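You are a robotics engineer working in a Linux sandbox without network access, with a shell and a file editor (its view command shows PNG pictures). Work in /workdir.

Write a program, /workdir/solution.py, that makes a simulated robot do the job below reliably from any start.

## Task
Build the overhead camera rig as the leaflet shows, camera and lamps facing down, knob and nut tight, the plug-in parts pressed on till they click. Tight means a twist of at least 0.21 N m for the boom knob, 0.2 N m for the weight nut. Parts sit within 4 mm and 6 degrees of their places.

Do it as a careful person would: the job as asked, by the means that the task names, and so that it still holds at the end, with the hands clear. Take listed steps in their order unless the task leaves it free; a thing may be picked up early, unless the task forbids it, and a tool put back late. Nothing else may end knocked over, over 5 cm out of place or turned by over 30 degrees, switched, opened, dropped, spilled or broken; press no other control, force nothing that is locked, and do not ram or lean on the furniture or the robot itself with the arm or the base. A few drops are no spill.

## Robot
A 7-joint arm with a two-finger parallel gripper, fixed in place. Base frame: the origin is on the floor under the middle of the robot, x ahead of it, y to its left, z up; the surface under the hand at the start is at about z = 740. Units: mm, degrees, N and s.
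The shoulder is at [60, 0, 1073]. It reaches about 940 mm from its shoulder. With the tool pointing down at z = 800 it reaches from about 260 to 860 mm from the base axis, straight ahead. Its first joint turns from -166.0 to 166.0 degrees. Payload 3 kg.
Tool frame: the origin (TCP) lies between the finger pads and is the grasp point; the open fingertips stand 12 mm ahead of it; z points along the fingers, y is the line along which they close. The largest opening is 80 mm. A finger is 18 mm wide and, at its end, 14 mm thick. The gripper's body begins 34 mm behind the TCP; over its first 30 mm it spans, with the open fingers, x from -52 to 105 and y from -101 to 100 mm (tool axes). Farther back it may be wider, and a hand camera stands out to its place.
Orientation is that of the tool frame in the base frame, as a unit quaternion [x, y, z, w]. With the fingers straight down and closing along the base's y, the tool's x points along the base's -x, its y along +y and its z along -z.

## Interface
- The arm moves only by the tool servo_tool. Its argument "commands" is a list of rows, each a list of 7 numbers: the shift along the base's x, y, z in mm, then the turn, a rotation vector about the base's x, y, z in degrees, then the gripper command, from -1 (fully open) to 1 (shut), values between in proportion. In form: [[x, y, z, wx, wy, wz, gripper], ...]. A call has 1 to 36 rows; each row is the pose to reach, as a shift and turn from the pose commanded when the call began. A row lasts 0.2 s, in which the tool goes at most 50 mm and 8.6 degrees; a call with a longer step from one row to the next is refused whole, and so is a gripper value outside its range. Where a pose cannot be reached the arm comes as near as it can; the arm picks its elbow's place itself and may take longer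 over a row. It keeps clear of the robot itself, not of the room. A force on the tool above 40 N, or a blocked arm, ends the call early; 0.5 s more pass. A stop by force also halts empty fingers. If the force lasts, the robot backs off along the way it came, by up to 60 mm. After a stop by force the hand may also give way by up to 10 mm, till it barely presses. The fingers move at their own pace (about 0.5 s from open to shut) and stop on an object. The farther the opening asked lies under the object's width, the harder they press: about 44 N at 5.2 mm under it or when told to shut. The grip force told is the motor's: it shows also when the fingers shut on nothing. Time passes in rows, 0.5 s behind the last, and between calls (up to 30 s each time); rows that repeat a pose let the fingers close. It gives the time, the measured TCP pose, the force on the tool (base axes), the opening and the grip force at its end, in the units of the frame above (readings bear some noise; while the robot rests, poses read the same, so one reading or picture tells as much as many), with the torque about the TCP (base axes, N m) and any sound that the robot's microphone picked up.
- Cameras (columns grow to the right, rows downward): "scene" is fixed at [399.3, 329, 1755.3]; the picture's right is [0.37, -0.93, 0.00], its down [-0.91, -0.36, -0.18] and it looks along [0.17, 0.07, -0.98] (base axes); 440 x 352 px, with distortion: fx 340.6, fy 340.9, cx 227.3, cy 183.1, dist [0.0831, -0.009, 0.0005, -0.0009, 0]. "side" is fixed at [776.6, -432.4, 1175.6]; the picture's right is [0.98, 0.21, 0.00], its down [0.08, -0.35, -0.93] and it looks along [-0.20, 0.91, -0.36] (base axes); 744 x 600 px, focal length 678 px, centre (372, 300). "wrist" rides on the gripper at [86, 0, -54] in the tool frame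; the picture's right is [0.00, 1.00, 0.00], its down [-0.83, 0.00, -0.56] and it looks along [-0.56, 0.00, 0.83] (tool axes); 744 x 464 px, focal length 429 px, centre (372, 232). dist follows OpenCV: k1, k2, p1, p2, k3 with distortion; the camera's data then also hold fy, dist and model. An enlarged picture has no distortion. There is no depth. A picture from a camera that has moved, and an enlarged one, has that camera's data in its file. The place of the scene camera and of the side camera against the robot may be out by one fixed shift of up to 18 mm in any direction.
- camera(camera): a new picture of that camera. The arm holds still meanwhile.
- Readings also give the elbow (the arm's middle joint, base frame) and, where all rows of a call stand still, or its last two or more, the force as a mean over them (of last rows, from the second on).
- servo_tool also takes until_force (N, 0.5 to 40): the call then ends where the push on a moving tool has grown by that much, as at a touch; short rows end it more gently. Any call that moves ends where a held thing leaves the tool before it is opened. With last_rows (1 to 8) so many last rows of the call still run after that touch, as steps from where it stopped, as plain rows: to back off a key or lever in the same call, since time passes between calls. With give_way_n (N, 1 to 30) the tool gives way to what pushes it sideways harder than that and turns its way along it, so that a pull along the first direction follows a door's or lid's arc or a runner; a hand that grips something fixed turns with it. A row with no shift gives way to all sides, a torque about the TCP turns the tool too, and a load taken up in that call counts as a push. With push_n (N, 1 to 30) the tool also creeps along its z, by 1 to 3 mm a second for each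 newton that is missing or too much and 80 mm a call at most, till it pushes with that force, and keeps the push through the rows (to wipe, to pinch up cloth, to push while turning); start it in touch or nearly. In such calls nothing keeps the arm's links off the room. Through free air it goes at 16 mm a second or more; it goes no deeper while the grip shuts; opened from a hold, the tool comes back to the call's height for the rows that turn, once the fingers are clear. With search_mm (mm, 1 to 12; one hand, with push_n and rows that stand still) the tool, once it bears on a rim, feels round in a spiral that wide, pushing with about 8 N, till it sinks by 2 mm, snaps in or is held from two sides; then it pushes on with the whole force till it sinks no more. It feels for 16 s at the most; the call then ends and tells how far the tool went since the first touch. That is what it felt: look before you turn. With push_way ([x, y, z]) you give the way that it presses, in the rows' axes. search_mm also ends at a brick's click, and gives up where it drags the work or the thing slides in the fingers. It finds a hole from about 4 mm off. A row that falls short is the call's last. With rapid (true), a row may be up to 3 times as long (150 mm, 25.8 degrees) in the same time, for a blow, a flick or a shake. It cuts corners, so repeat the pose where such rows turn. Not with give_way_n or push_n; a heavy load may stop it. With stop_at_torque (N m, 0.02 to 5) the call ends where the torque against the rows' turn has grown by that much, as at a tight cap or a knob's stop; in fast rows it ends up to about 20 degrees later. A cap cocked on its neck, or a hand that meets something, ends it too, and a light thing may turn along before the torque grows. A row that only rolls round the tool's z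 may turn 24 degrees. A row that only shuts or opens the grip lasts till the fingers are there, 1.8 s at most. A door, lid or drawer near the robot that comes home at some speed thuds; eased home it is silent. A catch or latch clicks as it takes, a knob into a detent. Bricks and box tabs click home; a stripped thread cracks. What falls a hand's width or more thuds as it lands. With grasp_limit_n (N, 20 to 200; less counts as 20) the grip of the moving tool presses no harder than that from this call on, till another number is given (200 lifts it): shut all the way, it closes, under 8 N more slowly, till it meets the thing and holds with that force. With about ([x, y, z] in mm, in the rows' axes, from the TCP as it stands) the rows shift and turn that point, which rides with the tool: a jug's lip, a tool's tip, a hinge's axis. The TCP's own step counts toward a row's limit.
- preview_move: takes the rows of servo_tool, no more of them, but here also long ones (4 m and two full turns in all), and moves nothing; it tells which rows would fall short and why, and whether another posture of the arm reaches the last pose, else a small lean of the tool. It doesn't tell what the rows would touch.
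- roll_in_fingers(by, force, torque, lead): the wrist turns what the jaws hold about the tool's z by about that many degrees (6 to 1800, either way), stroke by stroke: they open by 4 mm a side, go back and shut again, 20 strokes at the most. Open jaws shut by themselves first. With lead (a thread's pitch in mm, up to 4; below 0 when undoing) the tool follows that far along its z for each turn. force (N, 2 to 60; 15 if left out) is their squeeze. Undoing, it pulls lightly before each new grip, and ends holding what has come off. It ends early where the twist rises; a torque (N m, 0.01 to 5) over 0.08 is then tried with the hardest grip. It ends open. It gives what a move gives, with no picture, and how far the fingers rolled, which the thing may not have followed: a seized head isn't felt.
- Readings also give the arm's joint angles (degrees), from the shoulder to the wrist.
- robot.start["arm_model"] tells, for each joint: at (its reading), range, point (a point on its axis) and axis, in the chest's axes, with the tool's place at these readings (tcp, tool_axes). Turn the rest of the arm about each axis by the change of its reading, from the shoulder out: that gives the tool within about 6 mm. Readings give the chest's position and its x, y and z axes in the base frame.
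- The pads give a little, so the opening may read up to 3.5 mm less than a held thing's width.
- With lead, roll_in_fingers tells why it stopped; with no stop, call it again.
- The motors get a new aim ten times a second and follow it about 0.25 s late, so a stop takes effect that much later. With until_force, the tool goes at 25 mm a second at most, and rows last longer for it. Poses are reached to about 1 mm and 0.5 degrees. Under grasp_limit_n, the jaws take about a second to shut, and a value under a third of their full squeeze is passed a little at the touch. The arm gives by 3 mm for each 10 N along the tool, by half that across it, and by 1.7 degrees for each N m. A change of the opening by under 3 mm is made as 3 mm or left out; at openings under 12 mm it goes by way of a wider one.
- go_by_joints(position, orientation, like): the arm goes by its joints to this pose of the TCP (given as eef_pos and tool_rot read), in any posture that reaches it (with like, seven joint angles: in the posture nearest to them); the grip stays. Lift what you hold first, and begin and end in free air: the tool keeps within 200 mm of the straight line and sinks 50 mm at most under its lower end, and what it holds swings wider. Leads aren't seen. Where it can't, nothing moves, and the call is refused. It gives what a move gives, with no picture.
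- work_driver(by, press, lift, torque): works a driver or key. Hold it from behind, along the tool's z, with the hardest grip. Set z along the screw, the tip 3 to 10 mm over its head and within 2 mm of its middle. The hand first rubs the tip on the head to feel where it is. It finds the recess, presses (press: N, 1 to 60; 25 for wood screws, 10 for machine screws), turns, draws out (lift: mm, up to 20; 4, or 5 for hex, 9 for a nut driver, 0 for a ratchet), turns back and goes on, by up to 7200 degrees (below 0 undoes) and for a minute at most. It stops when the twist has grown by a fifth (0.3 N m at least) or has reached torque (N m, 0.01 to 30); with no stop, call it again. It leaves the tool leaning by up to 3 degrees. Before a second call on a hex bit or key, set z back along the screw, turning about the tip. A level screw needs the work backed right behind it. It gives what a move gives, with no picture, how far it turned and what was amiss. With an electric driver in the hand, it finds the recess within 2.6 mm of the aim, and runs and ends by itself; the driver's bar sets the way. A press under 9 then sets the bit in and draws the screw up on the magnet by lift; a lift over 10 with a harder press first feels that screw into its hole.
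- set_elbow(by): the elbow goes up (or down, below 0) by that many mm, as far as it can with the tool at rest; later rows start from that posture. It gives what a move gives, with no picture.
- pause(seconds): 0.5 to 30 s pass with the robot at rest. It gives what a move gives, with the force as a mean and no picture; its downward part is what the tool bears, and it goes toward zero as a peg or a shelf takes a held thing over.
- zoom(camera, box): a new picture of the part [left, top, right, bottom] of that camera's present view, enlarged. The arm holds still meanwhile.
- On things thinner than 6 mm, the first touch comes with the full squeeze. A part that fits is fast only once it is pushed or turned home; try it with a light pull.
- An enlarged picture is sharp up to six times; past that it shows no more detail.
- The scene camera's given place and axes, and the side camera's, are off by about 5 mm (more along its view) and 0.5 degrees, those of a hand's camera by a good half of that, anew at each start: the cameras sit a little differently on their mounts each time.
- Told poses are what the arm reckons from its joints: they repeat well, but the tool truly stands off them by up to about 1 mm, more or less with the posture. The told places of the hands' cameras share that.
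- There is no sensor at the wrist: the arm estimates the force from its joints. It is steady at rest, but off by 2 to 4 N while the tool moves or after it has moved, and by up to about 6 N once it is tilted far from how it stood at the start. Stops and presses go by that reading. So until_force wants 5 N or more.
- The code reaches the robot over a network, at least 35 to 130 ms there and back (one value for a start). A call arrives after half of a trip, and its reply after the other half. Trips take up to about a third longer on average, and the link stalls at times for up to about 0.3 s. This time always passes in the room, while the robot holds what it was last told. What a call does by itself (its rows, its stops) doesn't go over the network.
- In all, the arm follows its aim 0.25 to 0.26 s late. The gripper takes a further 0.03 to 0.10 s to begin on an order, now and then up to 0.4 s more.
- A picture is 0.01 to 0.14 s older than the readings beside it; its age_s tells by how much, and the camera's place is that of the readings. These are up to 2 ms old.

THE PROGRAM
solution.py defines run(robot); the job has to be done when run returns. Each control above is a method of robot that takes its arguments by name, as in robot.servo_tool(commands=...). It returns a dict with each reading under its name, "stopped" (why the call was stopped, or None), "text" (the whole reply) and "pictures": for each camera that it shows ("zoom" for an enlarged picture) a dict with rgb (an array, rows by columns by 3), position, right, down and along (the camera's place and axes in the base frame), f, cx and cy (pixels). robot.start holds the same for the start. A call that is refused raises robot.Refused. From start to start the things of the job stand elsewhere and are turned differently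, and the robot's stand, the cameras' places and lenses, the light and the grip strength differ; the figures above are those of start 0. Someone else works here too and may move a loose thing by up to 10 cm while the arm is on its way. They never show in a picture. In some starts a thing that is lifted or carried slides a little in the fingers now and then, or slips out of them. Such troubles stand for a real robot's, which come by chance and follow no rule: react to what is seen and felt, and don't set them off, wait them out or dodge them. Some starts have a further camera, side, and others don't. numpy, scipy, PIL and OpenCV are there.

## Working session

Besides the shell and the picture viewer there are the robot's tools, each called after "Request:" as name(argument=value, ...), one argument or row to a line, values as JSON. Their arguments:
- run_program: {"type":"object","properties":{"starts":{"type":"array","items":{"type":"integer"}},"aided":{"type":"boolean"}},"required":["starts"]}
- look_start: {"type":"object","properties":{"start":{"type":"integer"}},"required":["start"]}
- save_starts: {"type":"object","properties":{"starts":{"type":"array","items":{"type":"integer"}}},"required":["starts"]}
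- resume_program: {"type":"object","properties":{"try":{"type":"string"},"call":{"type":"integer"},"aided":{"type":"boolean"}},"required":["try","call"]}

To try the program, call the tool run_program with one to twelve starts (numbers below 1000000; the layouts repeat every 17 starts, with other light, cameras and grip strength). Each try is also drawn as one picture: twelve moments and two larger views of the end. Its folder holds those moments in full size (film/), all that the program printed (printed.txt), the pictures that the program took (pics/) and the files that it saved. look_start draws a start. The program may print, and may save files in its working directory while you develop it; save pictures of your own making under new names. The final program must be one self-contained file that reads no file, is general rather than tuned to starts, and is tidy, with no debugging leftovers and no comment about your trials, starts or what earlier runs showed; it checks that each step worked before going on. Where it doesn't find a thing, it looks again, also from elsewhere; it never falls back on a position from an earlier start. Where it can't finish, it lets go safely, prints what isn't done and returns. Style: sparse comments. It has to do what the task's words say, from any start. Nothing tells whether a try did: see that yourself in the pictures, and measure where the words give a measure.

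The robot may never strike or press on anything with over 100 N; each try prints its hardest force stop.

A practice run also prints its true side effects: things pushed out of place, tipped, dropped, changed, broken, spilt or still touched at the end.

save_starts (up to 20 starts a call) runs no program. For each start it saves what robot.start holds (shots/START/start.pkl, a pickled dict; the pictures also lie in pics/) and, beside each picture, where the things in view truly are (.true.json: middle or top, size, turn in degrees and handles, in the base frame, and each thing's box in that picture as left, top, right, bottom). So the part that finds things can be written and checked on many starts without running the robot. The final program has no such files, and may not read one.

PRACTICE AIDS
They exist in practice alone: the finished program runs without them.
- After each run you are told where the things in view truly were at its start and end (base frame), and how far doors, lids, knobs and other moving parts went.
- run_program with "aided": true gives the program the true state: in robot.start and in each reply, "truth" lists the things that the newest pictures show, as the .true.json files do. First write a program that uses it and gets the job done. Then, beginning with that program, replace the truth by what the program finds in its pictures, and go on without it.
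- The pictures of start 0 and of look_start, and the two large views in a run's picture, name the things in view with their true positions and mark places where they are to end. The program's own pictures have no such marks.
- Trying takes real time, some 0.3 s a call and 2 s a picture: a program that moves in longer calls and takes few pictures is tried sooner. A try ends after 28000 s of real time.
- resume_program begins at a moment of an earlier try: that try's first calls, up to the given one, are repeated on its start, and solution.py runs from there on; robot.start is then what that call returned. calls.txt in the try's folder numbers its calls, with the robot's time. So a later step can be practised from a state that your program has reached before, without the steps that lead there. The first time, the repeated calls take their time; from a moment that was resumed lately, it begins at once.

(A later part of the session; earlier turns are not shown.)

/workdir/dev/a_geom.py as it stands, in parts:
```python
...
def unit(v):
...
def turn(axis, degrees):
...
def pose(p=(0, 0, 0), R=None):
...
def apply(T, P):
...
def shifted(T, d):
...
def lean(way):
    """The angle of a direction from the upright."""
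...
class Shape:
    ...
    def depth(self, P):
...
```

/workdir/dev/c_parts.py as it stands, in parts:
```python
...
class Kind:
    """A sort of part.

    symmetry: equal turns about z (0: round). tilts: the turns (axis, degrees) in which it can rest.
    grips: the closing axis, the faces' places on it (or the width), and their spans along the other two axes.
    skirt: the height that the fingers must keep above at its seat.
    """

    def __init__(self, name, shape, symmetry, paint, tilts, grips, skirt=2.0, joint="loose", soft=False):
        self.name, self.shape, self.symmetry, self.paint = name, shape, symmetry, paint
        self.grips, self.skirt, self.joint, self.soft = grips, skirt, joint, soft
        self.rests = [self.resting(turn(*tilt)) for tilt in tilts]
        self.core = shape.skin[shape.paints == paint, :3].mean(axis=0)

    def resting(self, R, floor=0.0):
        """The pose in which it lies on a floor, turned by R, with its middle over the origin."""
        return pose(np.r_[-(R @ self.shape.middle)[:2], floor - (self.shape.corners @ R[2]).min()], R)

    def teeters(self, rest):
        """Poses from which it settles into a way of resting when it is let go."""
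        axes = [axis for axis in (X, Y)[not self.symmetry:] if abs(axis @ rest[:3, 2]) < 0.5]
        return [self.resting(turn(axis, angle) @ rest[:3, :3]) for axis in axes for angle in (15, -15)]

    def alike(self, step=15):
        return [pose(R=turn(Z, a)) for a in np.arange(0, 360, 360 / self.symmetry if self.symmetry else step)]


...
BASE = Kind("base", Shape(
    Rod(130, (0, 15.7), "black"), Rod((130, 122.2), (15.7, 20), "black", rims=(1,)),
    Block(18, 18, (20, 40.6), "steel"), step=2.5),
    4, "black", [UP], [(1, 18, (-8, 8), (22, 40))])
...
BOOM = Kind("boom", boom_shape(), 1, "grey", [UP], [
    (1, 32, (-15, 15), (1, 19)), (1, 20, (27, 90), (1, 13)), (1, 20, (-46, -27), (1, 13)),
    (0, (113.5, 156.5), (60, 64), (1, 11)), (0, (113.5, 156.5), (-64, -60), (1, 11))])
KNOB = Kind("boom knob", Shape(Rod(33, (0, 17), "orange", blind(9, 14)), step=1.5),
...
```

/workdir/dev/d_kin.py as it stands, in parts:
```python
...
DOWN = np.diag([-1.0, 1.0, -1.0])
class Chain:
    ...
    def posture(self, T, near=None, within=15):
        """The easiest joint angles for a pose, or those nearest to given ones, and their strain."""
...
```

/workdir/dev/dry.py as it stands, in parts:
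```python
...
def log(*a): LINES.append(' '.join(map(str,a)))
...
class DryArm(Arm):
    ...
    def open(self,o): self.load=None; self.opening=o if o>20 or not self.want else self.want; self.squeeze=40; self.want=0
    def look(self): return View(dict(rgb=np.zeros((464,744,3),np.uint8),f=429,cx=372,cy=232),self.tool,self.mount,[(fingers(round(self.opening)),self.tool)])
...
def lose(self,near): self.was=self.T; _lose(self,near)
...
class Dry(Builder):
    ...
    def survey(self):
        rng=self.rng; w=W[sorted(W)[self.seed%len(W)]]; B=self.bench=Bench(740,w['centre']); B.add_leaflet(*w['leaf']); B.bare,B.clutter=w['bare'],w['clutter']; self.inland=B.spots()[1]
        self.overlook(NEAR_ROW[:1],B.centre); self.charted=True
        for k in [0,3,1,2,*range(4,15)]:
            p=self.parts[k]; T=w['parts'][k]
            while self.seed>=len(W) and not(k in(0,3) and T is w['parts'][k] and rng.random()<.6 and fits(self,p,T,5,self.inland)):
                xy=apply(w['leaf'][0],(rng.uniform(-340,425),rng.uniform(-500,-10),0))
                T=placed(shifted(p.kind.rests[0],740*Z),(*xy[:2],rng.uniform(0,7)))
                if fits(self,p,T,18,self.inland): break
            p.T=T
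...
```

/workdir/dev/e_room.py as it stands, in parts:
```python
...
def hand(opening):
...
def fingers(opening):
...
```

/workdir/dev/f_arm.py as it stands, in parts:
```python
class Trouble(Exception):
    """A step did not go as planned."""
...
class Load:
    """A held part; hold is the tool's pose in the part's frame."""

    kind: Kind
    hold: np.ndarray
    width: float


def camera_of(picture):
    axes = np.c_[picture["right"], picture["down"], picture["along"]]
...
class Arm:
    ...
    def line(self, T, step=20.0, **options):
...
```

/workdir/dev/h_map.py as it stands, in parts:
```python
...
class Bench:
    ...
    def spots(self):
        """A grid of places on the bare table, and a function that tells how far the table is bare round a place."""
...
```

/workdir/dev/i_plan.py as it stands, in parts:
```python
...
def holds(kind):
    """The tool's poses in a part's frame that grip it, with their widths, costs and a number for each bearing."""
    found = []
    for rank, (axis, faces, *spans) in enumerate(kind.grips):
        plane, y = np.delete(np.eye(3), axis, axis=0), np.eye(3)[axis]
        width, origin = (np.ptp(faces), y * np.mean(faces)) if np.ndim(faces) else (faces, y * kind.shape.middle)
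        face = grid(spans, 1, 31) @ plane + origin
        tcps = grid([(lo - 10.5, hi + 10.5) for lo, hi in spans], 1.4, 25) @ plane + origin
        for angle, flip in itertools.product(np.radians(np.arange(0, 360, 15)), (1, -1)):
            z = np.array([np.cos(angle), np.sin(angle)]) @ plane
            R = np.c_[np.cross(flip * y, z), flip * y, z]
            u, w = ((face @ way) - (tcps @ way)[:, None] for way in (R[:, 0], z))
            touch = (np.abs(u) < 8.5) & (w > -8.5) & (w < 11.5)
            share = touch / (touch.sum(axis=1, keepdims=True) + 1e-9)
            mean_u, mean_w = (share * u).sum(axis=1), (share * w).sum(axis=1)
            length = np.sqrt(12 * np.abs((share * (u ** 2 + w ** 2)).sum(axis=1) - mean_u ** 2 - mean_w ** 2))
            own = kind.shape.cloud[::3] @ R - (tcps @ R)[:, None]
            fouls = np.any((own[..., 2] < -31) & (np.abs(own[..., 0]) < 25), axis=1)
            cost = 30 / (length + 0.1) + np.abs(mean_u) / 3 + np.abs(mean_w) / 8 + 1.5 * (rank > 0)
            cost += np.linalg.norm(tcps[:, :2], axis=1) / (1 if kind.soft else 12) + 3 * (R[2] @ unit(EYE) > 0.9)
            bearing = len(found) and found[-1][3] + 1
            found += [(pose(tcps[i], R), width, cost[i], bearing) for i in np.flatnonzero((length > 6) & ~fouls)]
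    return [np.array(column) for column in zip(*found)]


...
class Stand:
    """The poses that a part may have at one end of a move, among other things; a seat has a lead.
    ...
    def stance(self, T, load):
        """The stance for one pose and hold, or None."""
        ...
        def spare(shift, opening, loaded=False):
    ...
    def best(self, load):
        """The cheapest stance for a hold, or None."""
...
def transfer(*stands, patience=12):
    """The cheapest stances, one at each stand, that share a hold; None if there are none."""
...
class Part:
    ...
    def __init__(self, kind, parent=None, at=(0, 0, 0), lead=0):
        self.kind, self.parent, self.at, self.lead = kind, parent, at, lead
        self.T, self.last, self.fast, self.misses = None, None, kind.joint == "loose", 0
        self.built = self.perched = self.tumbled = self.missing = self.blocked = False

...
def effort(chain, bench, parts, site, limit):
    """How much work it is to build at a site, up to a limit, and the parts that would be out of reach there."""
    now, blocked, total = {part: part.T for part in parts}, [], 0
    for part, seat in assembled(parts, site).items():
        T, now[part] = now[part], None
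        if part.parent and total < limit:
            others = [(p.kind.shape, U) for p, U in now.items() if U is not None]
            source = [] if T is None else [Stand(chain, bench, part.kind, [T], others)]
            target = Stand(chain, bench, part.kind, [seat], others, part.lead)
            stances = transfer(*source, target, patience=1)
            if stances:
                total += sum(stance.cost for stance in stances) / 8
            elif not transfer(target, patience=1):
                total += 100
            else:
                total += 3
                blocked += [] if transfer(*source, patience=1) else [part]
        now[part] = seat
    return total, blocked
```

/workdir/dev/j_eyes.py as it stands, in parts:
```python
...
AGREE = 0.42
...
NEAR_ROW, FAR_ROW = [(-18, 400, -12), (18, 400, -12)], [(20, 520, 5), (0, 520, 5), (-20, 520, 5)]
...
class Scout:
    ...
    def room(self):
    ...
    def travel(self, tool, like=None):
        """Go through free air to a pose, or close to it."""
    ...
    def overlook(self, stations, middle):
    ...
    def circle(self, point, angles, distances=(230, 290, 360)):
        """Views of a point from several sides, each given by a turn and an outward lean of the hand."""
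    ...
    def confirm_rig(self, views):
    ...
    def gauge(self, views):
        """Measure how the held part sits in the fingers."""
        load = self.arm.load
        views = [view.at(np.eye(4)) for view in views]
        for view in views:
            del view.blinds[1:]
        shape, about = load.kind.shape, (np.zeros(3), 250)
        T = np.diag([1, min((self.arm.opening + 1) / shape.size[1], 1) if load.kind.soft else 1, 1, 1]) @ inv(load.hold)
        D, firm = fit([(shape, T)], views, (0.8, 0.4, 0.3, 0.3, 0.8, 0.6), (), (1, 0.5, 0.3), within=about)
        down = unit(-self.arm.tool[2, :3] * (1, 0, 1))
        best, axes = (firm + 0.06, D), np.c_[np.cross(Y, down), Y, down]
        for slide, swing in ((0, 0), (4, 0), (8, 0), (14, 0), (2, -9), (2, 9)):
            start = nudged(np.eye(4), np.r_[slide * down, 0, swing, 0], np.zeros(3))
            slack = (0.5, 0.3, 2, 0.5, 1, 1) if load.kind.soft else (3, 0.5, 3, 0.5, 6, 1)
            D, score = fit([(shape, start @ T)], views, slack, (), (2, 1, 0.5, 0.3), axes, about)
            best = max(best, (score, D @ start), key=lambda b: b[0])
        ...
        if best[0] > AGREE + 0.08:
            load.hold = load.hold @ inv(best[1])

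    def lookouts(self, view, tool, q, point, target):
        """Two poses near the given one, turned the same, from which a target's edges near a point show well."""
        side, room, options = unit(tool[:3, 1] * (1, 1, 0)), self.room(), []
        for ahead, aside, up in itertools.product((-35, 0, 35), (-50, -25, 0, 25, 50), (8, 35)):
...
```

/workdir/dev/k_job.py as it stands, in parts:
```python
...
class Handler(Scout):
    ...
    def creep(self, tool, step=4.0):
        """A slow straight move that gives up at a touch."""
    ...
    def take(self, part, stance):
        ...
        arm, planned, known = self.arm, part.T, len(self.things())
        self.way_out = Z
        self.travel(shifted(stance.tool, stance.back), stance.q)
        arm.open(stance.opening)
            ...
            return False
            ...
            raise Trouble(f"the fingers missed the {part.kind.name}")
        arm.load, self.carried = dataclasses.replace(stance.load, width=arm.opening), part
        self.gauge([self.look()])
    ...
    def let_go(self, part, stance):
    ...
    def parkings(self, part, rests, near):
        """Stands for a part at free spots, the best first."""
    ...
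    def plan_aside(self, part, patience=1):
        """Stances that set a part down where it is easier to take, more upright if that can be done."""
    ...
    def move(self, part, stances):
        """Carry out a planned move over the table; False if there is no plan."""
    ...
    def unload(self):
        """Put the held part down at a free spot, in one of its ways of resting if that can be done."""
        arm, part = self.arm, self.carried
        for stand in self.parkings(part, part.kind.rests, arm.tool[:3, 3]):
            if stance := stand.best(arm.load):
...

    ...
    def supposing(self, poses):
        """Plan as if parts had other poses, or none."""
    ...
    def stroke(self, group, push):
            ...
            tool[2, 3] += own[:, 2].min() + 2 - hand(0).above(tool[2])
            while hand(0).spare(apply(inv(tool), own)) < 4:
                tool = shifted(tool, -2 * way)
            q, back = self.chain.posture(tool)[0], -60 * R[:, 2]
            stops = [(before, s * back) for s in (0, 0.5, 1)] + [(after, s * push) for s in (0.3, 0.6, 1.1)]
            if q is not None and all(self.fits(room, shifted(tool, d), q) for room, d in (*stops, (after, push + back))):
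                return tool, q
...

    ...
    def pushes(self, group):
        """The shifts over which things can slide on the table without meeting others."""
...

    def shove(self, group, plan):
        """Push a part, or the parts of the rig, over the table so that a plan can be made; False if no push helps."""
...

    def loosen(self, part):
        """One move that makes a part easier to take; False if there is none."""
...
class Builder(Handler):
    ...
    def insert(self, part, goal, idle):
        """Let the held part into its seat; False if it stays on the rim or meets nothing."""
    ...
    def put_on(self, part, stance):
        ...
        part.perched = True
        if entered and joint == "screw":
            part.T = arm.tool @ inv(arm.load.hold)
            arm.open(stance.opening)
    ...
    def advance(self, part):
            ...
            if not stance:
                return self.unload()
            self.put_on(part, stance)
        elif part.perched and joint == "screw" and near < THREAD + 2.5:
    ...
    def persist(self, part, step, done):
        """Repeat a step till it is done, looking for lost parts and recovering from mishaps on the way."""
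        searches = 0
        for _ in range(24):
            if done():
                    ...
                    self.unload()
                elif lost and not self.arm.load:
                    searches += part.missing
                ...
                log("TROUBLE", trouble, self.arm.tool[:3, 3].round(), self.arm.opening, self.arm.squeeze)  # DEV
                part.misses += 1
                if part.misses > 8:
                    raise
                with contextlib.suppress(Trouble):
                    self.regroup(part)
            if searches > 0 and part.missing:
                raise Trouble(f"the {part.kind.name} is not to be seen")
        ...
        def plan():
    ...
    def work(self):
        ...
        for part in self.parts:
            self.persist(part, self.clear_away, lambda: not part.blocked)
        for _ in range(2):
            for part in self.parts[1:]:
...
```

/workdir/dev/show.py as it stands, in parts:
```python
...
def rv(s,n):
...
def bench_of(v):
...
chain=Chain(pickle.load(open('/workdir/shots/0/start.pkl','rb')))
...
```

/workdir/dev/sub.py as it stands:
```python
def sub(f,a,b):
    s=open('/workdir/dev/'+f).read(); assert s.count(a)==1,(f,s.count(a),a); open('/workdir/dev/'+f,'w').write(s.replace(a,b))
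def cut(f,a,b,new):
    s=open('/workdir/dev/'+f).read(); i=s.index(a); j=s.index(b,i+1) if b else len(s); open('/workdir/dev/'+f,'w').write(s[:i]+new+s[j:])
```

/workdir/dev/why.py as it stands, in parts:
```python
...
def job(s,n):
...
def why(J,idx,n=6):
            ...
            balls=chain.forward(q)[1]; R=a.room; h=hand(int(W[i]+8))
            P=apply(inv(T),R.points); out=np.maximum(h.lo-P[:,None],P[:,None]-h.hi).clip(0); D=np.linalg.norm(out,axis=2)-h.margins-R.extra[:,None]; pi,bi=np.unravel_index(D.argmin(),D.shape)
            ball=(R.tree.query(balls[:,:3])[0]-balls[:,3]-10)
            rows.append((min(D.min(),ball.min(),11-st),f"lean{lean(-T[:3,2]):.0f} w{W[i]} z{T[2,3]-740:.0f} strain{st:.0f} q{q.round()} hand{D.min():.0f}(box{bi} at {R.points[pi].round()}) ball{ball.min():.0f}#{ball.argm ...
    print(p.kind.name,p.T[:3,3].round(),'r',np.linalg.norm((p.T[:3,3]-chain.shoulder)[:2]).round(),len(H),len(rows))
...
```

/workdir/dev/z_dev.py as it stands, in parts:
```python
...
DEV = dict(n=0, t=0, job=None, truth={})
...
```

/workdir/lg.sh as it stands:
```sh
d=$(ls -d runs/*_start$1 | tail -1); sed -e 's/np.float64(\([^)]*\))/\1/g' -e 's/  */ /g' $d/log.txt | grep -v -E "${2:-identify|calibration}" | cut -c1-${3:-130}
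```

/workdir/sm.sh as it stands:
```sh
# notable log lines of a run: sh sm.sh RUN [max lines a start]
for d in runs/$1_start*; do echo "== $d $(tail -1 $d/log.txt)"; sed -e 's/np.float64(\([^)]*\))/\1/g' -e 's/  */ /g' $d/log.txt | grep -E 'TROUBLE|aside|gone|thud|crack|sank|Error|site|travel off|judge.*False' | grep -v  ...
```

View /tmp/m.png

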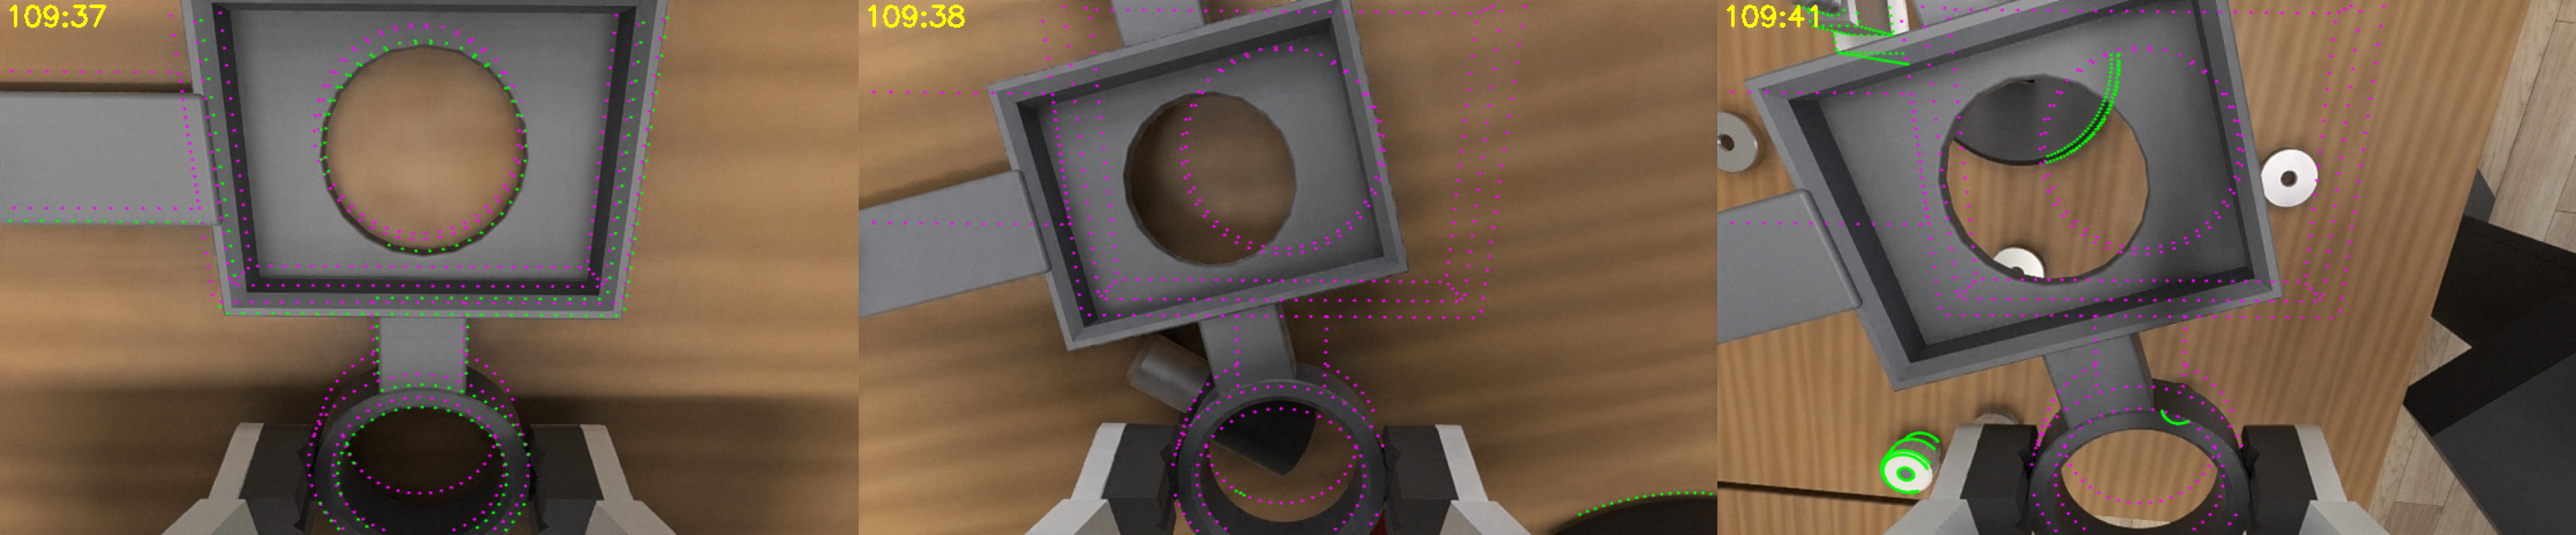

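```bash
cd /workdir && for d in runs/025_start* runs/023_start*; do echo -n "$(basename $d): "; awk '$2=="grip"{k=$3} $2=="gauge"{print $4, k}' $d/log.txt | sort -n | head -3 | tr '\n' ';'; echo; done; sh sm.sh 025 7 | grep -v "^== .*start11[02]\|identify" | cut -c1-90 | head -70
```

```text
025_start103: 0.66 camera;0.74 camera;0.74 camera;
025_start105: 0.66 windshield;0.67 camera;0.69 camera;
025_start106: 0.64 camera;0.69 camera;0.73 camera;
025_start107: 0.54 windshield;0.57 windshield;0.64 windshield;
025_start109: 0.23 boom;0.24 boom;0.24 boom;
025_start110: 
025_start111: 0.64 thin;0.66 battery;0.66 windshield;
025_start112: 0.9 boom;0.92 boom;
025_start114: 0.62 windshield;0.67 windshield;0.68 camera;
025_start115: 0.58 thin;0.66 camera;0.66 camera;
025_start117: 0.68 camera;0.69 camera;0.7 camera;
025_start118: 0.22 windshield;0.55 boom;0.65 windshield;
023_start68: 0.63 battery;0.69 battery;0.69 battery;
023_start69: 0.19 windshield;0.23 windshield;0.33 windshield;
023_start70: 0.77 battery;0.83 boom;0.83 boom;
023_start71: 1.02 thick;
023_start72: 0.55 windshield;0.72 camera;0.72 thin;
023_start74: 0.71 windshield;0.72 windshield;0.73 camera;
023_start75: 0.85 thin;0.87 boom;0.89 boom;
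023_start77: 0.76 thin;0.79 camera;0.79 camera;
023_start78: 0.61 microphone;0.64 thin;0.79 thin;
023_start79: 0.33 windshield;0.45 windshield;0.45 windshield;
== runs/025_start103 1434|165 END cpu 105
53|8 site 14.6 [692.2 -61.6 740.3] [-0.5 0.9 0. ] 583.1808970937697 ['microphone']
53|8 aside base [692.2 -61.6 740.3] 1 [0.2, 0.0]
135|13 aside microphone [631.7 244.8 750.1] 0 [1.7, 1.7]
== runs/025_start105 1384|162 END cpu 85
56|9 site 5.9 [ 626.8 -246. 740.4] [ 1. -0. 0.] 0.0 []
503|50 TROUBLE the counterweight is not where it was [604. -94. 814.] 54.4 0.0
957|96 TROUBLE the camera slipped out of the fingers [ 519. -103. 802.] 0.0 29.3
== runs/025_start106 1760|173 END cpu 92
57|9 site 12.8 [ 625.6 -127. 740.3] [ 1. -0. 0.] 0.0 []
274|39 aside boom knob [ 439.2 -312.4 740.5] 1 [2.4, 2.2]
678|68 reply stopped in row 10: the held thing left the tool; the commanded pose is now th
678|68 TROUBLE the counterweight slipped out of the fingers [ 486. -105. 946.] 0.0 31.6
830|91 aside weight nut [ 439.2 -312.4 740.5] 1 [4.7, 4.5]
863|94 TROUBLE there is no free way for the arm [777. -44. 778.] 26.0 42.9
1250|101 judge weight nut 0.81 0.83 [-0.4 0.3 0.8] 0.9 False
== runs/025_start107 1362|151 END cpu 72
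57|8 site 6.1 [765.2 -22.8 739.7] [ 0.3 -0.9 0. ] 0.0 []
1345|148 travel off [1.6 0.1] [-2. 32.1 -0.6 67.9 0.2 80.1 74.2] [-2.8 31.8 0.5 68.3 -0.3 
== runs/025_start109 595|66 END cpu 49
53|9 site 11.9 [588.3 286.9 740.5] [-0.7 -0.7 -0. ] 0.0 ['boom knob']
53|9 aside boom knob [651.4 -46.2 740.3] 1 [8.7, 4.8]
289|34 aside boom [572.4 -22.6 740.3] 1 [4.9, 2.5]
336|38 TROUBLE the arm does not reach its aim [560. 125. 772.] 41.4 28.0
372|42 TROUBLE the boom does not go in [454. 226. 983.] 41.4 28.4
408|46 TROUBLE the boom does not go in [454. 225. 983.] 41.4 28.2
420|47 TROUBLE the arm does not reach its aim [559. 124. 772.] 41.4 27.8
58|9 site 14.8 [ 292.8 -609.6 739.8] [ 0.7 -0.7 -0. ] 0.0 ['thick pole']
58|9 TROUBLE the hand can't get at the thick pole [ 113. -480. 792.] 0.0 30.2
58|9 TROUBLE the hand can't get at the thick pole [ 113. -480. 792.] 0.0 30.2
== runs/025_start111 1543|178 END cpu 107
59|8 site 15.3 [ 456.4 -391. 740.1] [ 0.3 -1. 0. ] 550.1020448585889 []
59|8 aside thin pole [536.4 -51. 740.1] 1 [0.0, 0.0]
136|13 aside base [ 456.4 -391. 740.1] 1 [1.0, 0.6]
822|88 aside weight nut [656.4 9. 740.1] 1 [2.7, 2.5]
57|9 site 13.0 [ 649.3 -224.9 740.6] [-0.1 -1. -0. ] 0.0 ['boom knob', 'counterweight', 'm
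57|9 aside boom knob [ 397. -498.9 740.6] 1 [3.9, 3.4]
275|21 travel off [1.5 0.4] [-30.8 51.9 0. 54.1 -4.4 76.3 -63.2] [-30.6 51.6 -0. 54.7 -4.6
313|23 travel off [1.8 0.3] [-30.4 51.4 0.3 54.9 -4.8 76. -63.3] [-30. 50.9 -0.1 55.8 -4.6
== runs/025_start114 1478|166 END cpu 80
54|9 site 10.9 [544.3 401.2 740.3] [ 0.7 0.7 -0. ] 0.0 []
54|9 aside thick pole [326.1 487.1 753.8] 0 [2.1, 2.1]
212|24 travel off [1.7 0.5] [ 65.6 49.9 0.3 70.3 0.3 59.7 -169.2] [ 65.1 50.1 1.4 70.1 -1.
331|44 aside boom knob [314.4 481.6 740.3] 1 [5.1, 4.8]
615|60 TROUBLE the counterweight is not where it was [396. 353. 813.] 54.3 0.1
1394|153 travel off [1.5 0.6] [ 18.9 31.5 0.5 115.1 -0.3 33.4 18.9] [ 19.3 31.7 0.1 115.2 
1424|157 travel off [1.8 0.3] [ 35.2 20. 4.7 99.8 -2. 60.6 -157.6] [ 37.2 20.1 2.5 99.6 -1
== runs/025_start115 1465|163 END cpu 86
61|9 site 10.0 [ 636. -225. 740.5] [ 1. -0. -0.] 0.0 ['counterweight']
61|9 aside counterweight [ 442.5 -412.7 740.4] 1 [1.9, 2.0]
660|66 TROUBLE the fingers missed the counterweight [818. 17. 753.] 53.6 0.0
666|67 TROUBLE the counterweight is not where it was [818. 18. 814.] 53.6 0.1
1285|139 aside microphone [ 455.5 -455.5 750.2] 0 [7.7, 3.3]
== runs/025_start117 1547|165 END cpu 76
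56|9 site 8.9 [637.5 -74.8 739.8] [ 1. -0. -0.] 0.0 []
786|79 aside weight nut [ 460.1 -305.6 739.6] 1 [2.8, 2.5]
1382|135 TROUBLE the microphone is not where it was [ 613. -275. 809.] 33.5 0.0
== runs/025_start118 1549|175 END cpu 86
60|9 site 12.0 [574.4 398.7 741.3] [ 0.7 0.7 -0. ] 0.0 []
60|9 aside thick pole [685.4 3.7 754.4] 0 [4.4, 2.1]
258|34 aside boom [614.5 -39.5 740.9] 1 [1.5, 1.6]
614|60 TROUBLE the counterweight is not where it was [546. 532. 815.] 54.4 0.1
1324|144 aside microphone [633.1 123.4 750.8] 0 [2.3, 1.7]
1449|160 TROUBLE the windshield is not where it was [745. 126. 816.] 41.6 0.1
```

View /workdir/runs/025_start103/film.png

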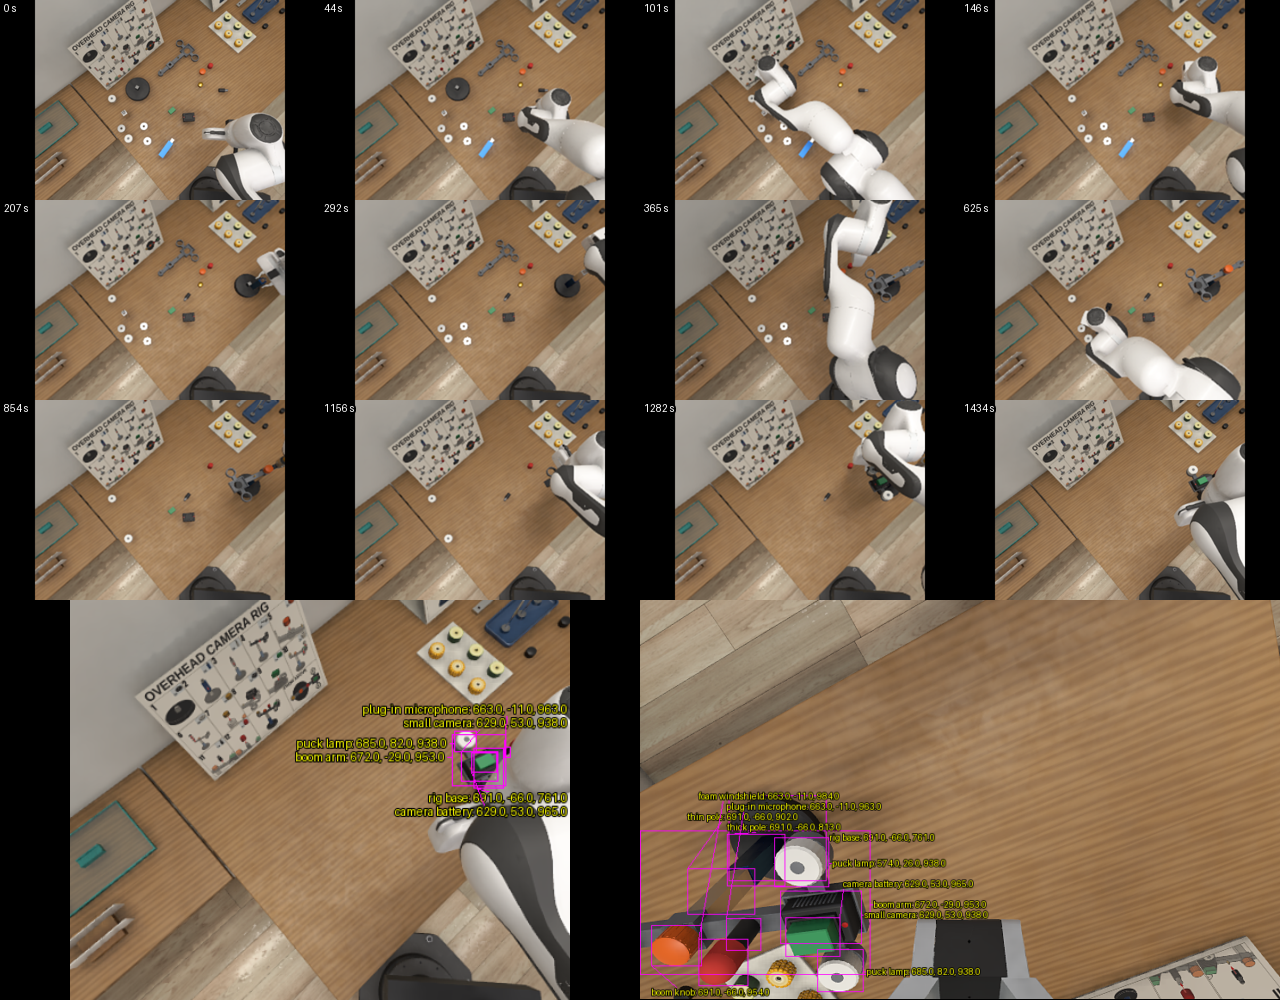

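```bash
cd /workdir && sh lg.sh 106 'identify|calibration|gauge' 140 | sed -n '/^830/,/^13[0-9][0-9]/p' | head -40; ls runs/025_start103/film | head -20
```

```text
830|91 track 0.68 [0.3 0.1]
830|91 aim 0.69 [-0.1 0.1 -0.6] [-0. -0.1 -0.2]
830|91 judge counterweight 0.8 0.97 [-0.5 0.1 0.8] 1.0 True
830|91 aside weight nut [ 439.2 -312.4 740.5] 1 [4.7, 4.5]
847|92 examine weight nut 0.83 0.81 [43.] [0.1 0. ]
854|93 examine weight nut 0.87 0.87 [80.] [0.1 0. ]
861|93 grip weight nut 27 26.0 42.5 [-0.9 0.8 -3.5]
863|94 TROUBLE there is no free way for the arm [777. -44. 778.] 26.0 42.9
885|97 track 0.76 [0.3 0.1]
885|97 aim 0.63 [ 0.1 -0. 0.2] [ 0. -0.1 0. ]
894|98 press 8 [-2.3 1.1 9.5] [ 0.3 -0.2 7.1] 
964|98 roll None [ 0.6 -0.2 20.5] 970.0
1027|98 roll None [ 0.7 -0.3 16.8] 900.0
1095|98 roll None [ 0.3 -1.1 16.3] 900.0
1166|98 roll None [ 0.6 0. 16.6] 900.0
1238|98 roll None [ 0.7 1.5 16.1] 900.0
1250|101 track 0.75 [0.9 0.5]
1250|101 aim 0.79 [ 0.2 -0. -0.3] [0. 0. 0.]
1250|101 judge weight nut 0.81 0.83 [-0.4 0.3 0.8] 0.9 False
1313|101 reply the twist at the wrist rose to the torque asked for None
00_0s.png
01_44s.png
02_101s.png
03_146s.png
04_207s.png
05_292s.png
06_365s.png
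07_625s.png
08_854s.png
09_1156s.png
10_1282s.png
11_1434s.png
```

```bash
cd /workdir && python3 - <<'E'
import sys; sys.path.insert(0,'dev')
from sub import sub,cut
sub('c_parts.py','''(1, 20, (-46, -27), (1, 13)),
    (0, (113.5, 156.5), (60, 64), (1, 11)), (0, (113.5, 156.5), (-64, -60), (1, 11))])''','''(1, 20, (-46, -27), (1, 13))])''')
sub('c_parts.py','''grips: the closing axis, the faces' places on it (or the width), and their spans along the other two axes.''','''grips: the closing axis, the width along it, and the spans of the faces along the other two axes.''')
sub('i_plan.py','''    for rank, (axis, faces, *spans) in enumerate(kind.grips):
''','''    for rank, (axis, width, *spans) in enumerate(kind.grips):
''')
sub('i_plan.py','''        width, origin = (np.ptp(faces), y * np.mean(faces)) if np.ndim(faces) else (faces, y * kind.shape.middle)
''','''        origin = y * kind.shape.middle
''')
sub('i_plan.py','''            else:
                total += 3
                blocked += [] if transfer(*source, patience=1) else [part]
''','''            elif transfer(*source, patience=1):
                total += 3
            else:
                present = [p.item for p in parts if p.T is not None and p is not part]
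                total += 3 if transfer(Stand(chain, bench, part.kind, [T], present), patience=1) else 10
                blocked.append(part)
''')
sub('i_plan.py','''self.T, self.last, self.fast, self.misses = None, None, kind.joint == "loose", 0''','''self.T, self.last, self.fast = None, None, kind.joint == "loose"''')
sub('f_arm.py','''    width: float

''','''    width: float
    astray: bool = False

''')
sub('j_eyes.py','''            load.hold = load.hold @ inv(best[1])
''','''            load.hold = load.hold @ inv(best[1])
        elif best[0] < AGREE - 0.06 and not load.kind.soft:
            load.astray = True
            raise Trouble(f"the {load.kind.name} has turned in the fingers")
''')
f='k_job.py'
cut(f,'''        arm.load, self.carried = dataclasses''','''        self.way_out = Z
        arm.line(shifted(arm.tool, stance.lift''','''        arm.load, self.carried, perched = dataclasses.replace(stance.load, width=arm.opening), part, part.perched
        part.lose(arm.tool[:3, 3])
        self.gauge([self.look()])
        if perched:
            arm.line(shifted(arm.tool, part.lead * Z), 3, until_force=12)
            if arm.stopped:
                part.perched = True
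                self.let_go(part, stance)
                raise Trouble(f"the {part.kind.name} is stuck")
''')
sub(f,'''        for stand in self.parkings(part, part.kind.rests, arm.tool[:3, 3]):''','''        for stand in () if arm.load.astray else self.parkings(part, part.kind.rests, arm.tool[:3, 3]):''')
sub(f,'''            while hand(0).spare(apply(inv(tool), own)) < 4:
                tool = shifted(tool, -2 * way)
''','''            while hand(0).spare(apply(inv(tool), own)) < 4:
                tool = shifted(tool, -2 * way)
            if fingers(0).depth(apply(inv(shifted(tool, 14 * way)), own)).max() < 4:
                continue
''')
cut(f,'''    def shove(self, group, plan):''','''    def loosen(''','''    def plan_shove(self, group, plan):
        """A push after which a plan can be made, with its stroke; None if no push helps."""
        for push in self.pushes(group) if group else ():
            stroke = self.stroke(group, push)
            with self.supposing({part: shifted(part.T, push) for part in group}):
                if stroke and plan():
                    return push, *stroke
        return None

    def shove(self, group, plan):
        """Push a part, or the parts of the rig, over the table so that a plan can be made; False if no push helps."""
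        arm, planned = self.arm, self.plan_shove(group, plan)
        if not planned:
            return False
        foot, (push, tool, q) = group[0], planned
        log("shove", foot.kind.name, push, round(lean(-tool[:3, 2])), tool[:3, 3])  # DEV
        arm.open(0)
        self.way_out = -tool[:3, 2]
        self.travel(shifted(tool, 60 * self.way_out), q)
        self.creep(tool)
        arm.line(shifted(tool, push + 5 * unit(push)), 3, until_force=28)
        done = (arm.tool - tool)[:3, 3] * (1, 1, 0) - 5 * unit(push)
        for part in group:
            part.T = shifted(part.T, done)
        arm.line(shifted(arm.tool, -8 * unit(push)), 4)
        arm.line(shifted(arm.tool, 60 * self.way_out), 10)
        if foot.built:
            self.confirm_rig(self.circle(apply(foot.T, 100 * Z), [(-60, -5), (60, -5)], (300, 370, 440)))
        else:
            foot.lose(apply(foot.T, foot.kind.core))
        return True

    def clear_round(self, part, plan):
        """Set aside a neighbour of a part so that a plan can be made; False if that doesn't help."""
        loose = [p for p in self.parts[1:] if p is not part and p.T is not None and not (p.built or p.perched)]
        loose = sorted(loose, key=lambda p: cKDTree(apply(p.T, p.kind.shape.corners)).query(part.T[:3, 3])[0])[:4]
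        for gone in [*([p] for p in loose), loose]:
            with self.supposing(dict.fromkeys(gone)):
                helps = plan()
            if helps and any(self.move(other, self.plan_aside(other, 4)) for other in gone):
                return True
        return False

    def make_room(self, part, plan):
        """Move a neighbour, the part itself or the rig, to get nearer to a plan; False if nothing helps."""
        alone, rig = [part] * (not part.perched), [p for p in self.parts if p.built or p.perched]
        return (self.clear_round(part, plan) or self.shove(alone, plan)
                or self.clear_round(part, lambda: self.plan_shove(alone, plan)) or self.shove(rig, plan))

''')
sub(f,'''        if entered and joint == "screw":
''','''        if entered and joint == "screw" and lean(-arm.tool[:3, 2]) < 5:
''')
cut(f,'''        searches = 0
''','''                    self.unload()
                elif lost''','''        searches = misses = 0
        for _ in range(24):
            if done():
                return
            lost, load = [p for p in self.parts if p.T is None and (p is part or not p.missing)], self.arm.load
            self.whim = 2 * max(misses - 1, 0)
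            try:
                if load and (load.astray or self.carried is not part or misses % 3 == 0 or step != self.advance):
''')
sub(f,'''                elif lost and not self.arm.load:''','''                elif lost and not load:''')
sub(f,'''                part.misses += 1
                if part.misses > 8:''','''                misses += 1
                if misses > 9:''')
sub(f,'''            self.persist(part, self.clear_away, lambda: not part.blocked)
''','''            with contextlib.suppress(Trouble):
                self.persist(part, self.clear_away, lambda: not part.blocked)
''')
sub('dry.py','''        rng=self.rng; w=W''','''        if self.seed>=100:
            v=next(v for v in (rv(self.seed,n) for n in range(9,14)) if v.parts[2].T is not None); B=self.bench=bench_of(v); self.inland=B.spots()[1]
            self.overlook(NEAR_ROW[:1],B.centre); self.charted=True
            for p,o in zip(self.parts,v.parts): p.T=o.T
            return
        rng=self.rng; w=W''')
E
grep -n "misses" dev/[a-k]_*.py | cut -c1-120; (timeout 560 python3 dev/dry.py 109 110 > /tmp/d1.txt 2>&1 &  timeout 560 python3 dev/dry.py 112 112 > /tmp/d2.txt 2>&1; wait); cat /tmp/d1.txt /tmp/d2.txt | cut -c1-400; for s in 109 110 112; do grep -v "^grip\|^fetch" /tmp/dry$s.txt | cut -c1-120 | head; done
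```

```text
dev/h_map.py:115:    rows, misses = [np.diag(1 / np.array([2, 2, 2, 0.25, 0.25, 0.25, 20, 20, doubt]))], [np.zeros(9)]
dev/h_map.py:116:    misses[0][8] = (table - base[2, 3]) / doubt
dev/h_map.py:124:            misses.append(weight @ (apply(D, middle) - middle))
dev/h_map.py:125:    x = np.linalg.lstsq(np.vstack(rows), np.concatenate(misses), rcond=None)[0]
dev/h_map.py:126:    log("calibration", len(rows), x, (np.vstack(rows) @ x - np.concatenate(misses))[9:].std())  # DEV
dev/k_job.py:481:        searches = misses = 0
dev/k_job.py:486:            self.whim = 2 * max(misses - 1, 0)
dev/k_job.py:488:                if load and (load.astray or self.carried is not part or misses % 3 == 0 or step != self
dev/k_job.py:497:                misses += 1
dev/k_job.py:498:                if misses > 9:
112 335s slip0 aside2 shove0 trouble10 noway0 FAIL the hand can't get at the counterweight
site 20.0 [ 649. -225.  741.] [-0. -1. -0.] 0.0 ['boom knob', 'counterweight', 'microphone']
aside boom knob [ 397. -499.  741.] 1 [3.9, 3.4]
aside microphone [ 369. -381.  750.] 0 [4.9, 0.4]
TROUBLE the hand can't get at the counterweight [ 698. -197. 1031.] 48 40
TROUBLE the hand can't get at the counterweight [ 698. -197. 1031.] 48 40
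TROUBLE the hand can't get at the counterweight [ 698. -197. 1031.] 48 40
TROUBLE the hand can't get at the counterweight [ 698. -197. 1031.] 48 40
TROUBLE the hand can't get at the counterweight [ 698. -197. 1031.] 48 40
TROUBLE the hand can't get at the counterweight [ 698. -197. 1031.] 48 40
TROUBLE the hand can't get at the counterweight [ 698. -197. 1031.] 48 40grep: /tmp/dry109.txt: No such file or directory
grep: /tmp/dry110.txt: No such file or directory
```

```bash
cd /workdir && python3 - <<'E'
import sys; sys.path.insert(0,'dev')
from sub import sub
sub('why.py','P=apply(inv(T),R.points); out=np.maximum(h.lo-P[:,None],P[:,None]-h.hi).clip(0)','P=apply(inv(T),R.tree.data); out=np.maximum(h.lo[...,0]-P[:,None],P[:,None]-h.hi[...,0]).clip(0)')
sub('why.py','R.points[pi]','R.tree.data[pi]')
E
cat > /tmp/w.py <<'E'
exec(open('/workdir/dev/why.py').read())
J=job(112,10)
i=min((5,6,7),key=lambda i:np.linalg.norm(J.parts[i].T[:2,3]-(829,-366))); why(J,i,4)
for p in J.parts:
    if p is not J.parts[i] and p.kind is not BASE: p.T=None
why(J,i,4)
for lean_ in (0,15,30,45,60):
    for z in (752,760):
        r=next((r for r in range(900,700,-3) if chain.posture(pose((60+r,0,z),turn(Y,-lean_)@DOWN))[1]<11),None); print(lean_,z,r,end='; ')
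print(); print([(round(np.degrees(np.arctan2(*p[1::-1]))),round(p[2],2)) for p in J.room().planes])
E
python3 /tmp/w.py; cat dev/d_kin.py | sed -n 1,74p; cat dev/top.py; python3 dev/top.py 112:10 110:9 109:34
```

```text
counterweight [ 830. -366.  741.] r 853.0 25324 12
   lean30 w40 z18 strain1 q[ -25.   75.   -0.   55.   -6.   21. -170.] hand-1(box7 at [ 908. -394.  836.]) ball45#0 st=False
   lean30 w40 z18 strain1 q[ -25.   75.   -0.   55.   -6.   21. -170.] hand-1(box7 at [ 908. -394.  836.]) ball45#0 st=False
   lean30 w40 z18 strain3 q[ -39.   78.   22.   53.  -26.   23. -183.] hand-3(box7 at [ 909. -370.  836.]) ball47#8 st=False
   lean30 w40 z18 strain3 q[ -39.   78.   22.   53.  -26.   23. -183.] hand-3(box7 at [ 909. -370.  836.]) ball47#8 st=False
counterweight [ 830. -366.  741.] r 853.0 25324 12
   lean30 w40 z18 strain1 q[ -25.   75.   -0.   55.   -6.   21. -170.] hand-1(box7 at [ 908. -394.  836.]) ball45#0 st=False
   lean30 w40 z18 strain1 q[ -25.   75.   -0.   55.   -6.   21. -170.] hand-1(box7 at [ 908. -394.  836.]) ball45#0 st=False
   lean30 w40 z18 strain3 q[ -39.   78.   22.   53.  -26.   23. -183.] hand-3(box7 at [ 909. -370.  836.]) ball49#0 st=False
   lean30 w40 z18 strain3 q[ -39.   78.   22.   53.  -26.   23. -183.] hand-3(box7 at [ 909. -370.  836.]) ball49#0 st=False
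0 752 795; 0 760 795; 15 752 840; 15 760 840; 30 752 870; 30 760 870; 45 752 879; 45 760 882; 60 752 None; 60 760 864; 
[(0, np.float64(1.0)), (179, np.float64(0.0))]


UPPER, FORE, PALM = np.array([[82.5, 0, 316], [-82.5, 0, 384], [-88, 0, 207]])
FORE_BALLS = np.array([[0, 75, 0, 58], [0, 85, -80, 45], [0, 45, -160, 55], [0, 0, -240, 65], [0, 0, -350, 90]])
PALM_BALLS = np.array([[0, -25, 0, 60], [-45, -10, 0, 60], [-88, 0, 0, 58], [-88, 0, 60, 50]])
DOWN = np.diag([-1.0, 1.0, -1.0])


class Chain:
    """The arm's kinematics."""

    def __init__(self, start):
        model = start["arm_model"]
        self.shoulder = np.add(start["chest position"], model["point"][0])
        self.low, self.high = np.array(model["range"], float).T

    def forward(self, q):
        """The tool's pose, and balls (x, y, z, radius) that fill the forearm and the wrist."""
        r = [turn(axis, a) for axis, a in zip((Z, Y, Z, Y, Z, Y, Z), q)]
        upper = r[0] @ r[1] @ r[2]
        fore = upper @ r[3] @ r[4]
        palm = fore @ r[5]
        wrist = self.shoulder + upper @ (UPPER + r[3] @ FORE)
        balls = np.vstack([FORE_BALLS[:, :3] @ fore.T, PALM_BALLS[:, :3] @ palm.T]) + wrist
        return pose(wrist + palm @ PALM, palm @ r[6]), np.c_[balls, np.r_[FORE_BALLS[:, 3], PALM_BALLS[:, 3]]]

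    def solutions(self, T):
        q7 = np.radians(np.arange(self.low[6] + 1, self.high[6], 2.5))
        palm = T[:3, :3] @ spins(Z, -q7)
        wrist = T[:3, 3] - self.shoulder - palm @ PALM
        a, b = np.linalg.norm(UPPER), np.linalg.norm(FORE)
        bend = (np.sum(wrist ** 2, axis=1) - a * a - b * b) / (2 * a * b)
        ok = np.abs(bend) < 1
        q7, palm, wrist = q7[ok], palm[ok], wrist[ok]
        q4 = np.arccos(bend[ok]) + np.arccos(UPPER @ FORE / (a * b))
        s4, s6 = spins(Y, -q4) @ UPPER + FORE, np.einsum("nij,ni->nj", palm, wrist)
        rise = s4[:, 2] / np.hypot(s6[:, 0], s6[:, 2])
        out = []
        for sign in (-1, 1):
            q6 = sign * np.arccos(rise.clip(-1, 1)) - np.arctan2(s6[:, 0], s6[:, 2])
            s5 = np.einsum("nij,nj->ni", spins(Y, q6), s6)
            q5 = np.arctan2(s4[:, 1], s4[:, 0]) - np.arctan2(s5[:, 1], s5[:, 0])
            upper = palm @ spins(Y, -q6) @ spins(Z, -q5) @ spins(Y, -q4)
            for s in (-1, 1):
                q1 = np.arctan2(s * upper[:, 1, 2], s * upper[:, 0, 2])
                q3 = np.arctan2(s * upper[:, 2, 1], -s * upper[:, 2, 0])
                q = np.c_[q1, s * np.arccos(upper[:, 2, 2].clip(-1, 1)), q3, q4, q5, q6, q7]
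                out.append(q[np.abs(rise) < 1])
        q = (np.degrees(np.vstack(out)) - self.low) % 360 + self.low
        return q[np.all(q < self.high, axis=1)]

    def strain(self, q):
        """How awkward postures are; above 10 they are too near a limit."""
        room = np.minimum(q - self.low, self.high - q)
        room[..., 3] = np.minimum(room[..., 3], q[..., 3] - 27)
        return np.sum((1 - room / 35).clip(0) ** 3, axis=-1) * 25 + (q[..., 2] / 45) ** 2 + (q[..., 4] / 70) ** 2

    def posture(self, T, near=None, within=15):
        """The easiest joint angles for a pose, or those nearest to given ones, and their strain."""
        q = self.solutions(T)
        if not len(q):
            return None, np.inf
        strain = self.strain(q)
        best = np.argmin(strain if near is None else strain + np.sum((q - near) ** 2, axis=1) / within ** 2)
        return q[best], strain[best]

    def postures(self, T):
        """Workable postures for a pose, with the elbow in different places, the easiest first."""
        q = self.solutions(T)
        strain = self.strain(q) if len(q) else np.zeros(0)
        while len(q) and strain.min() < 11:
            best = q[strain.argmin()]
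            yield best, strain.min()
            strain[np.abs(q[:, 6] - best[6]) < 14] = np.inf
"""top.py start:view ... : top-down mosaic of the survey views with the clutter map and the known parts"""
__name__='x'; exec(open('/workdir/dev/show.py').read())
ims=[]
for a in sys.argv[1:]:
    s,n=a.split(':'); v=rv(s,int(n)); B=bench_of(v); k=2.0; N=700
    c=np.r_[B.centre[:2]*0.7+np.array([60,0])*0.3,B.height]; o=c+np.array([1,1,0])*k*N/2
    plane=o,-k*Y,-k*X,(N,N); acc=np.zeros((N,N,3)); w=np.zeros((N,N,1))+1e-3
    for i in range(1,6):
        u=rv(s,i); m=u.flatten(1-u.cover(u.blinds).astype(np.float32),*plane)[...,None]; acc+=u.flatten(u.rgb.astype(np.float32),*plane)*m; w+=m
    im=(acc/w).clip(0,255).astype(np.uint8); px=lambda P:np.c_[(o[1]-P[:,1])/k,(o[0]-P[:,0])/k].astype(int).clip(0,N-1)
    for x,y in px(B.cells(B.clutter)): im[y,x]=(255,0,0)
    for b in B.bulk:
        for x,y in px(b): im[y,x]=(255,255,0)
    for p in v.parts:
        if p.T is not None:
            for x,y in px(apply(p.T,p.kind.shape.creases[:,:3])): im[y,x]=(0,255,0)
    for r in (300,500,800): cv2.circle(im,(int(o[1]/k),int((o[0]-60)/k)),int(r/k),(0,255,255),1)
    cv2.putText(im,a,(4,22),0,0.8,(255,255,0),2); ims.append(im)
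tile(ims,min(len(ims),2 if len(ims)==4 else 3),'/tmp/m.png',700)
```

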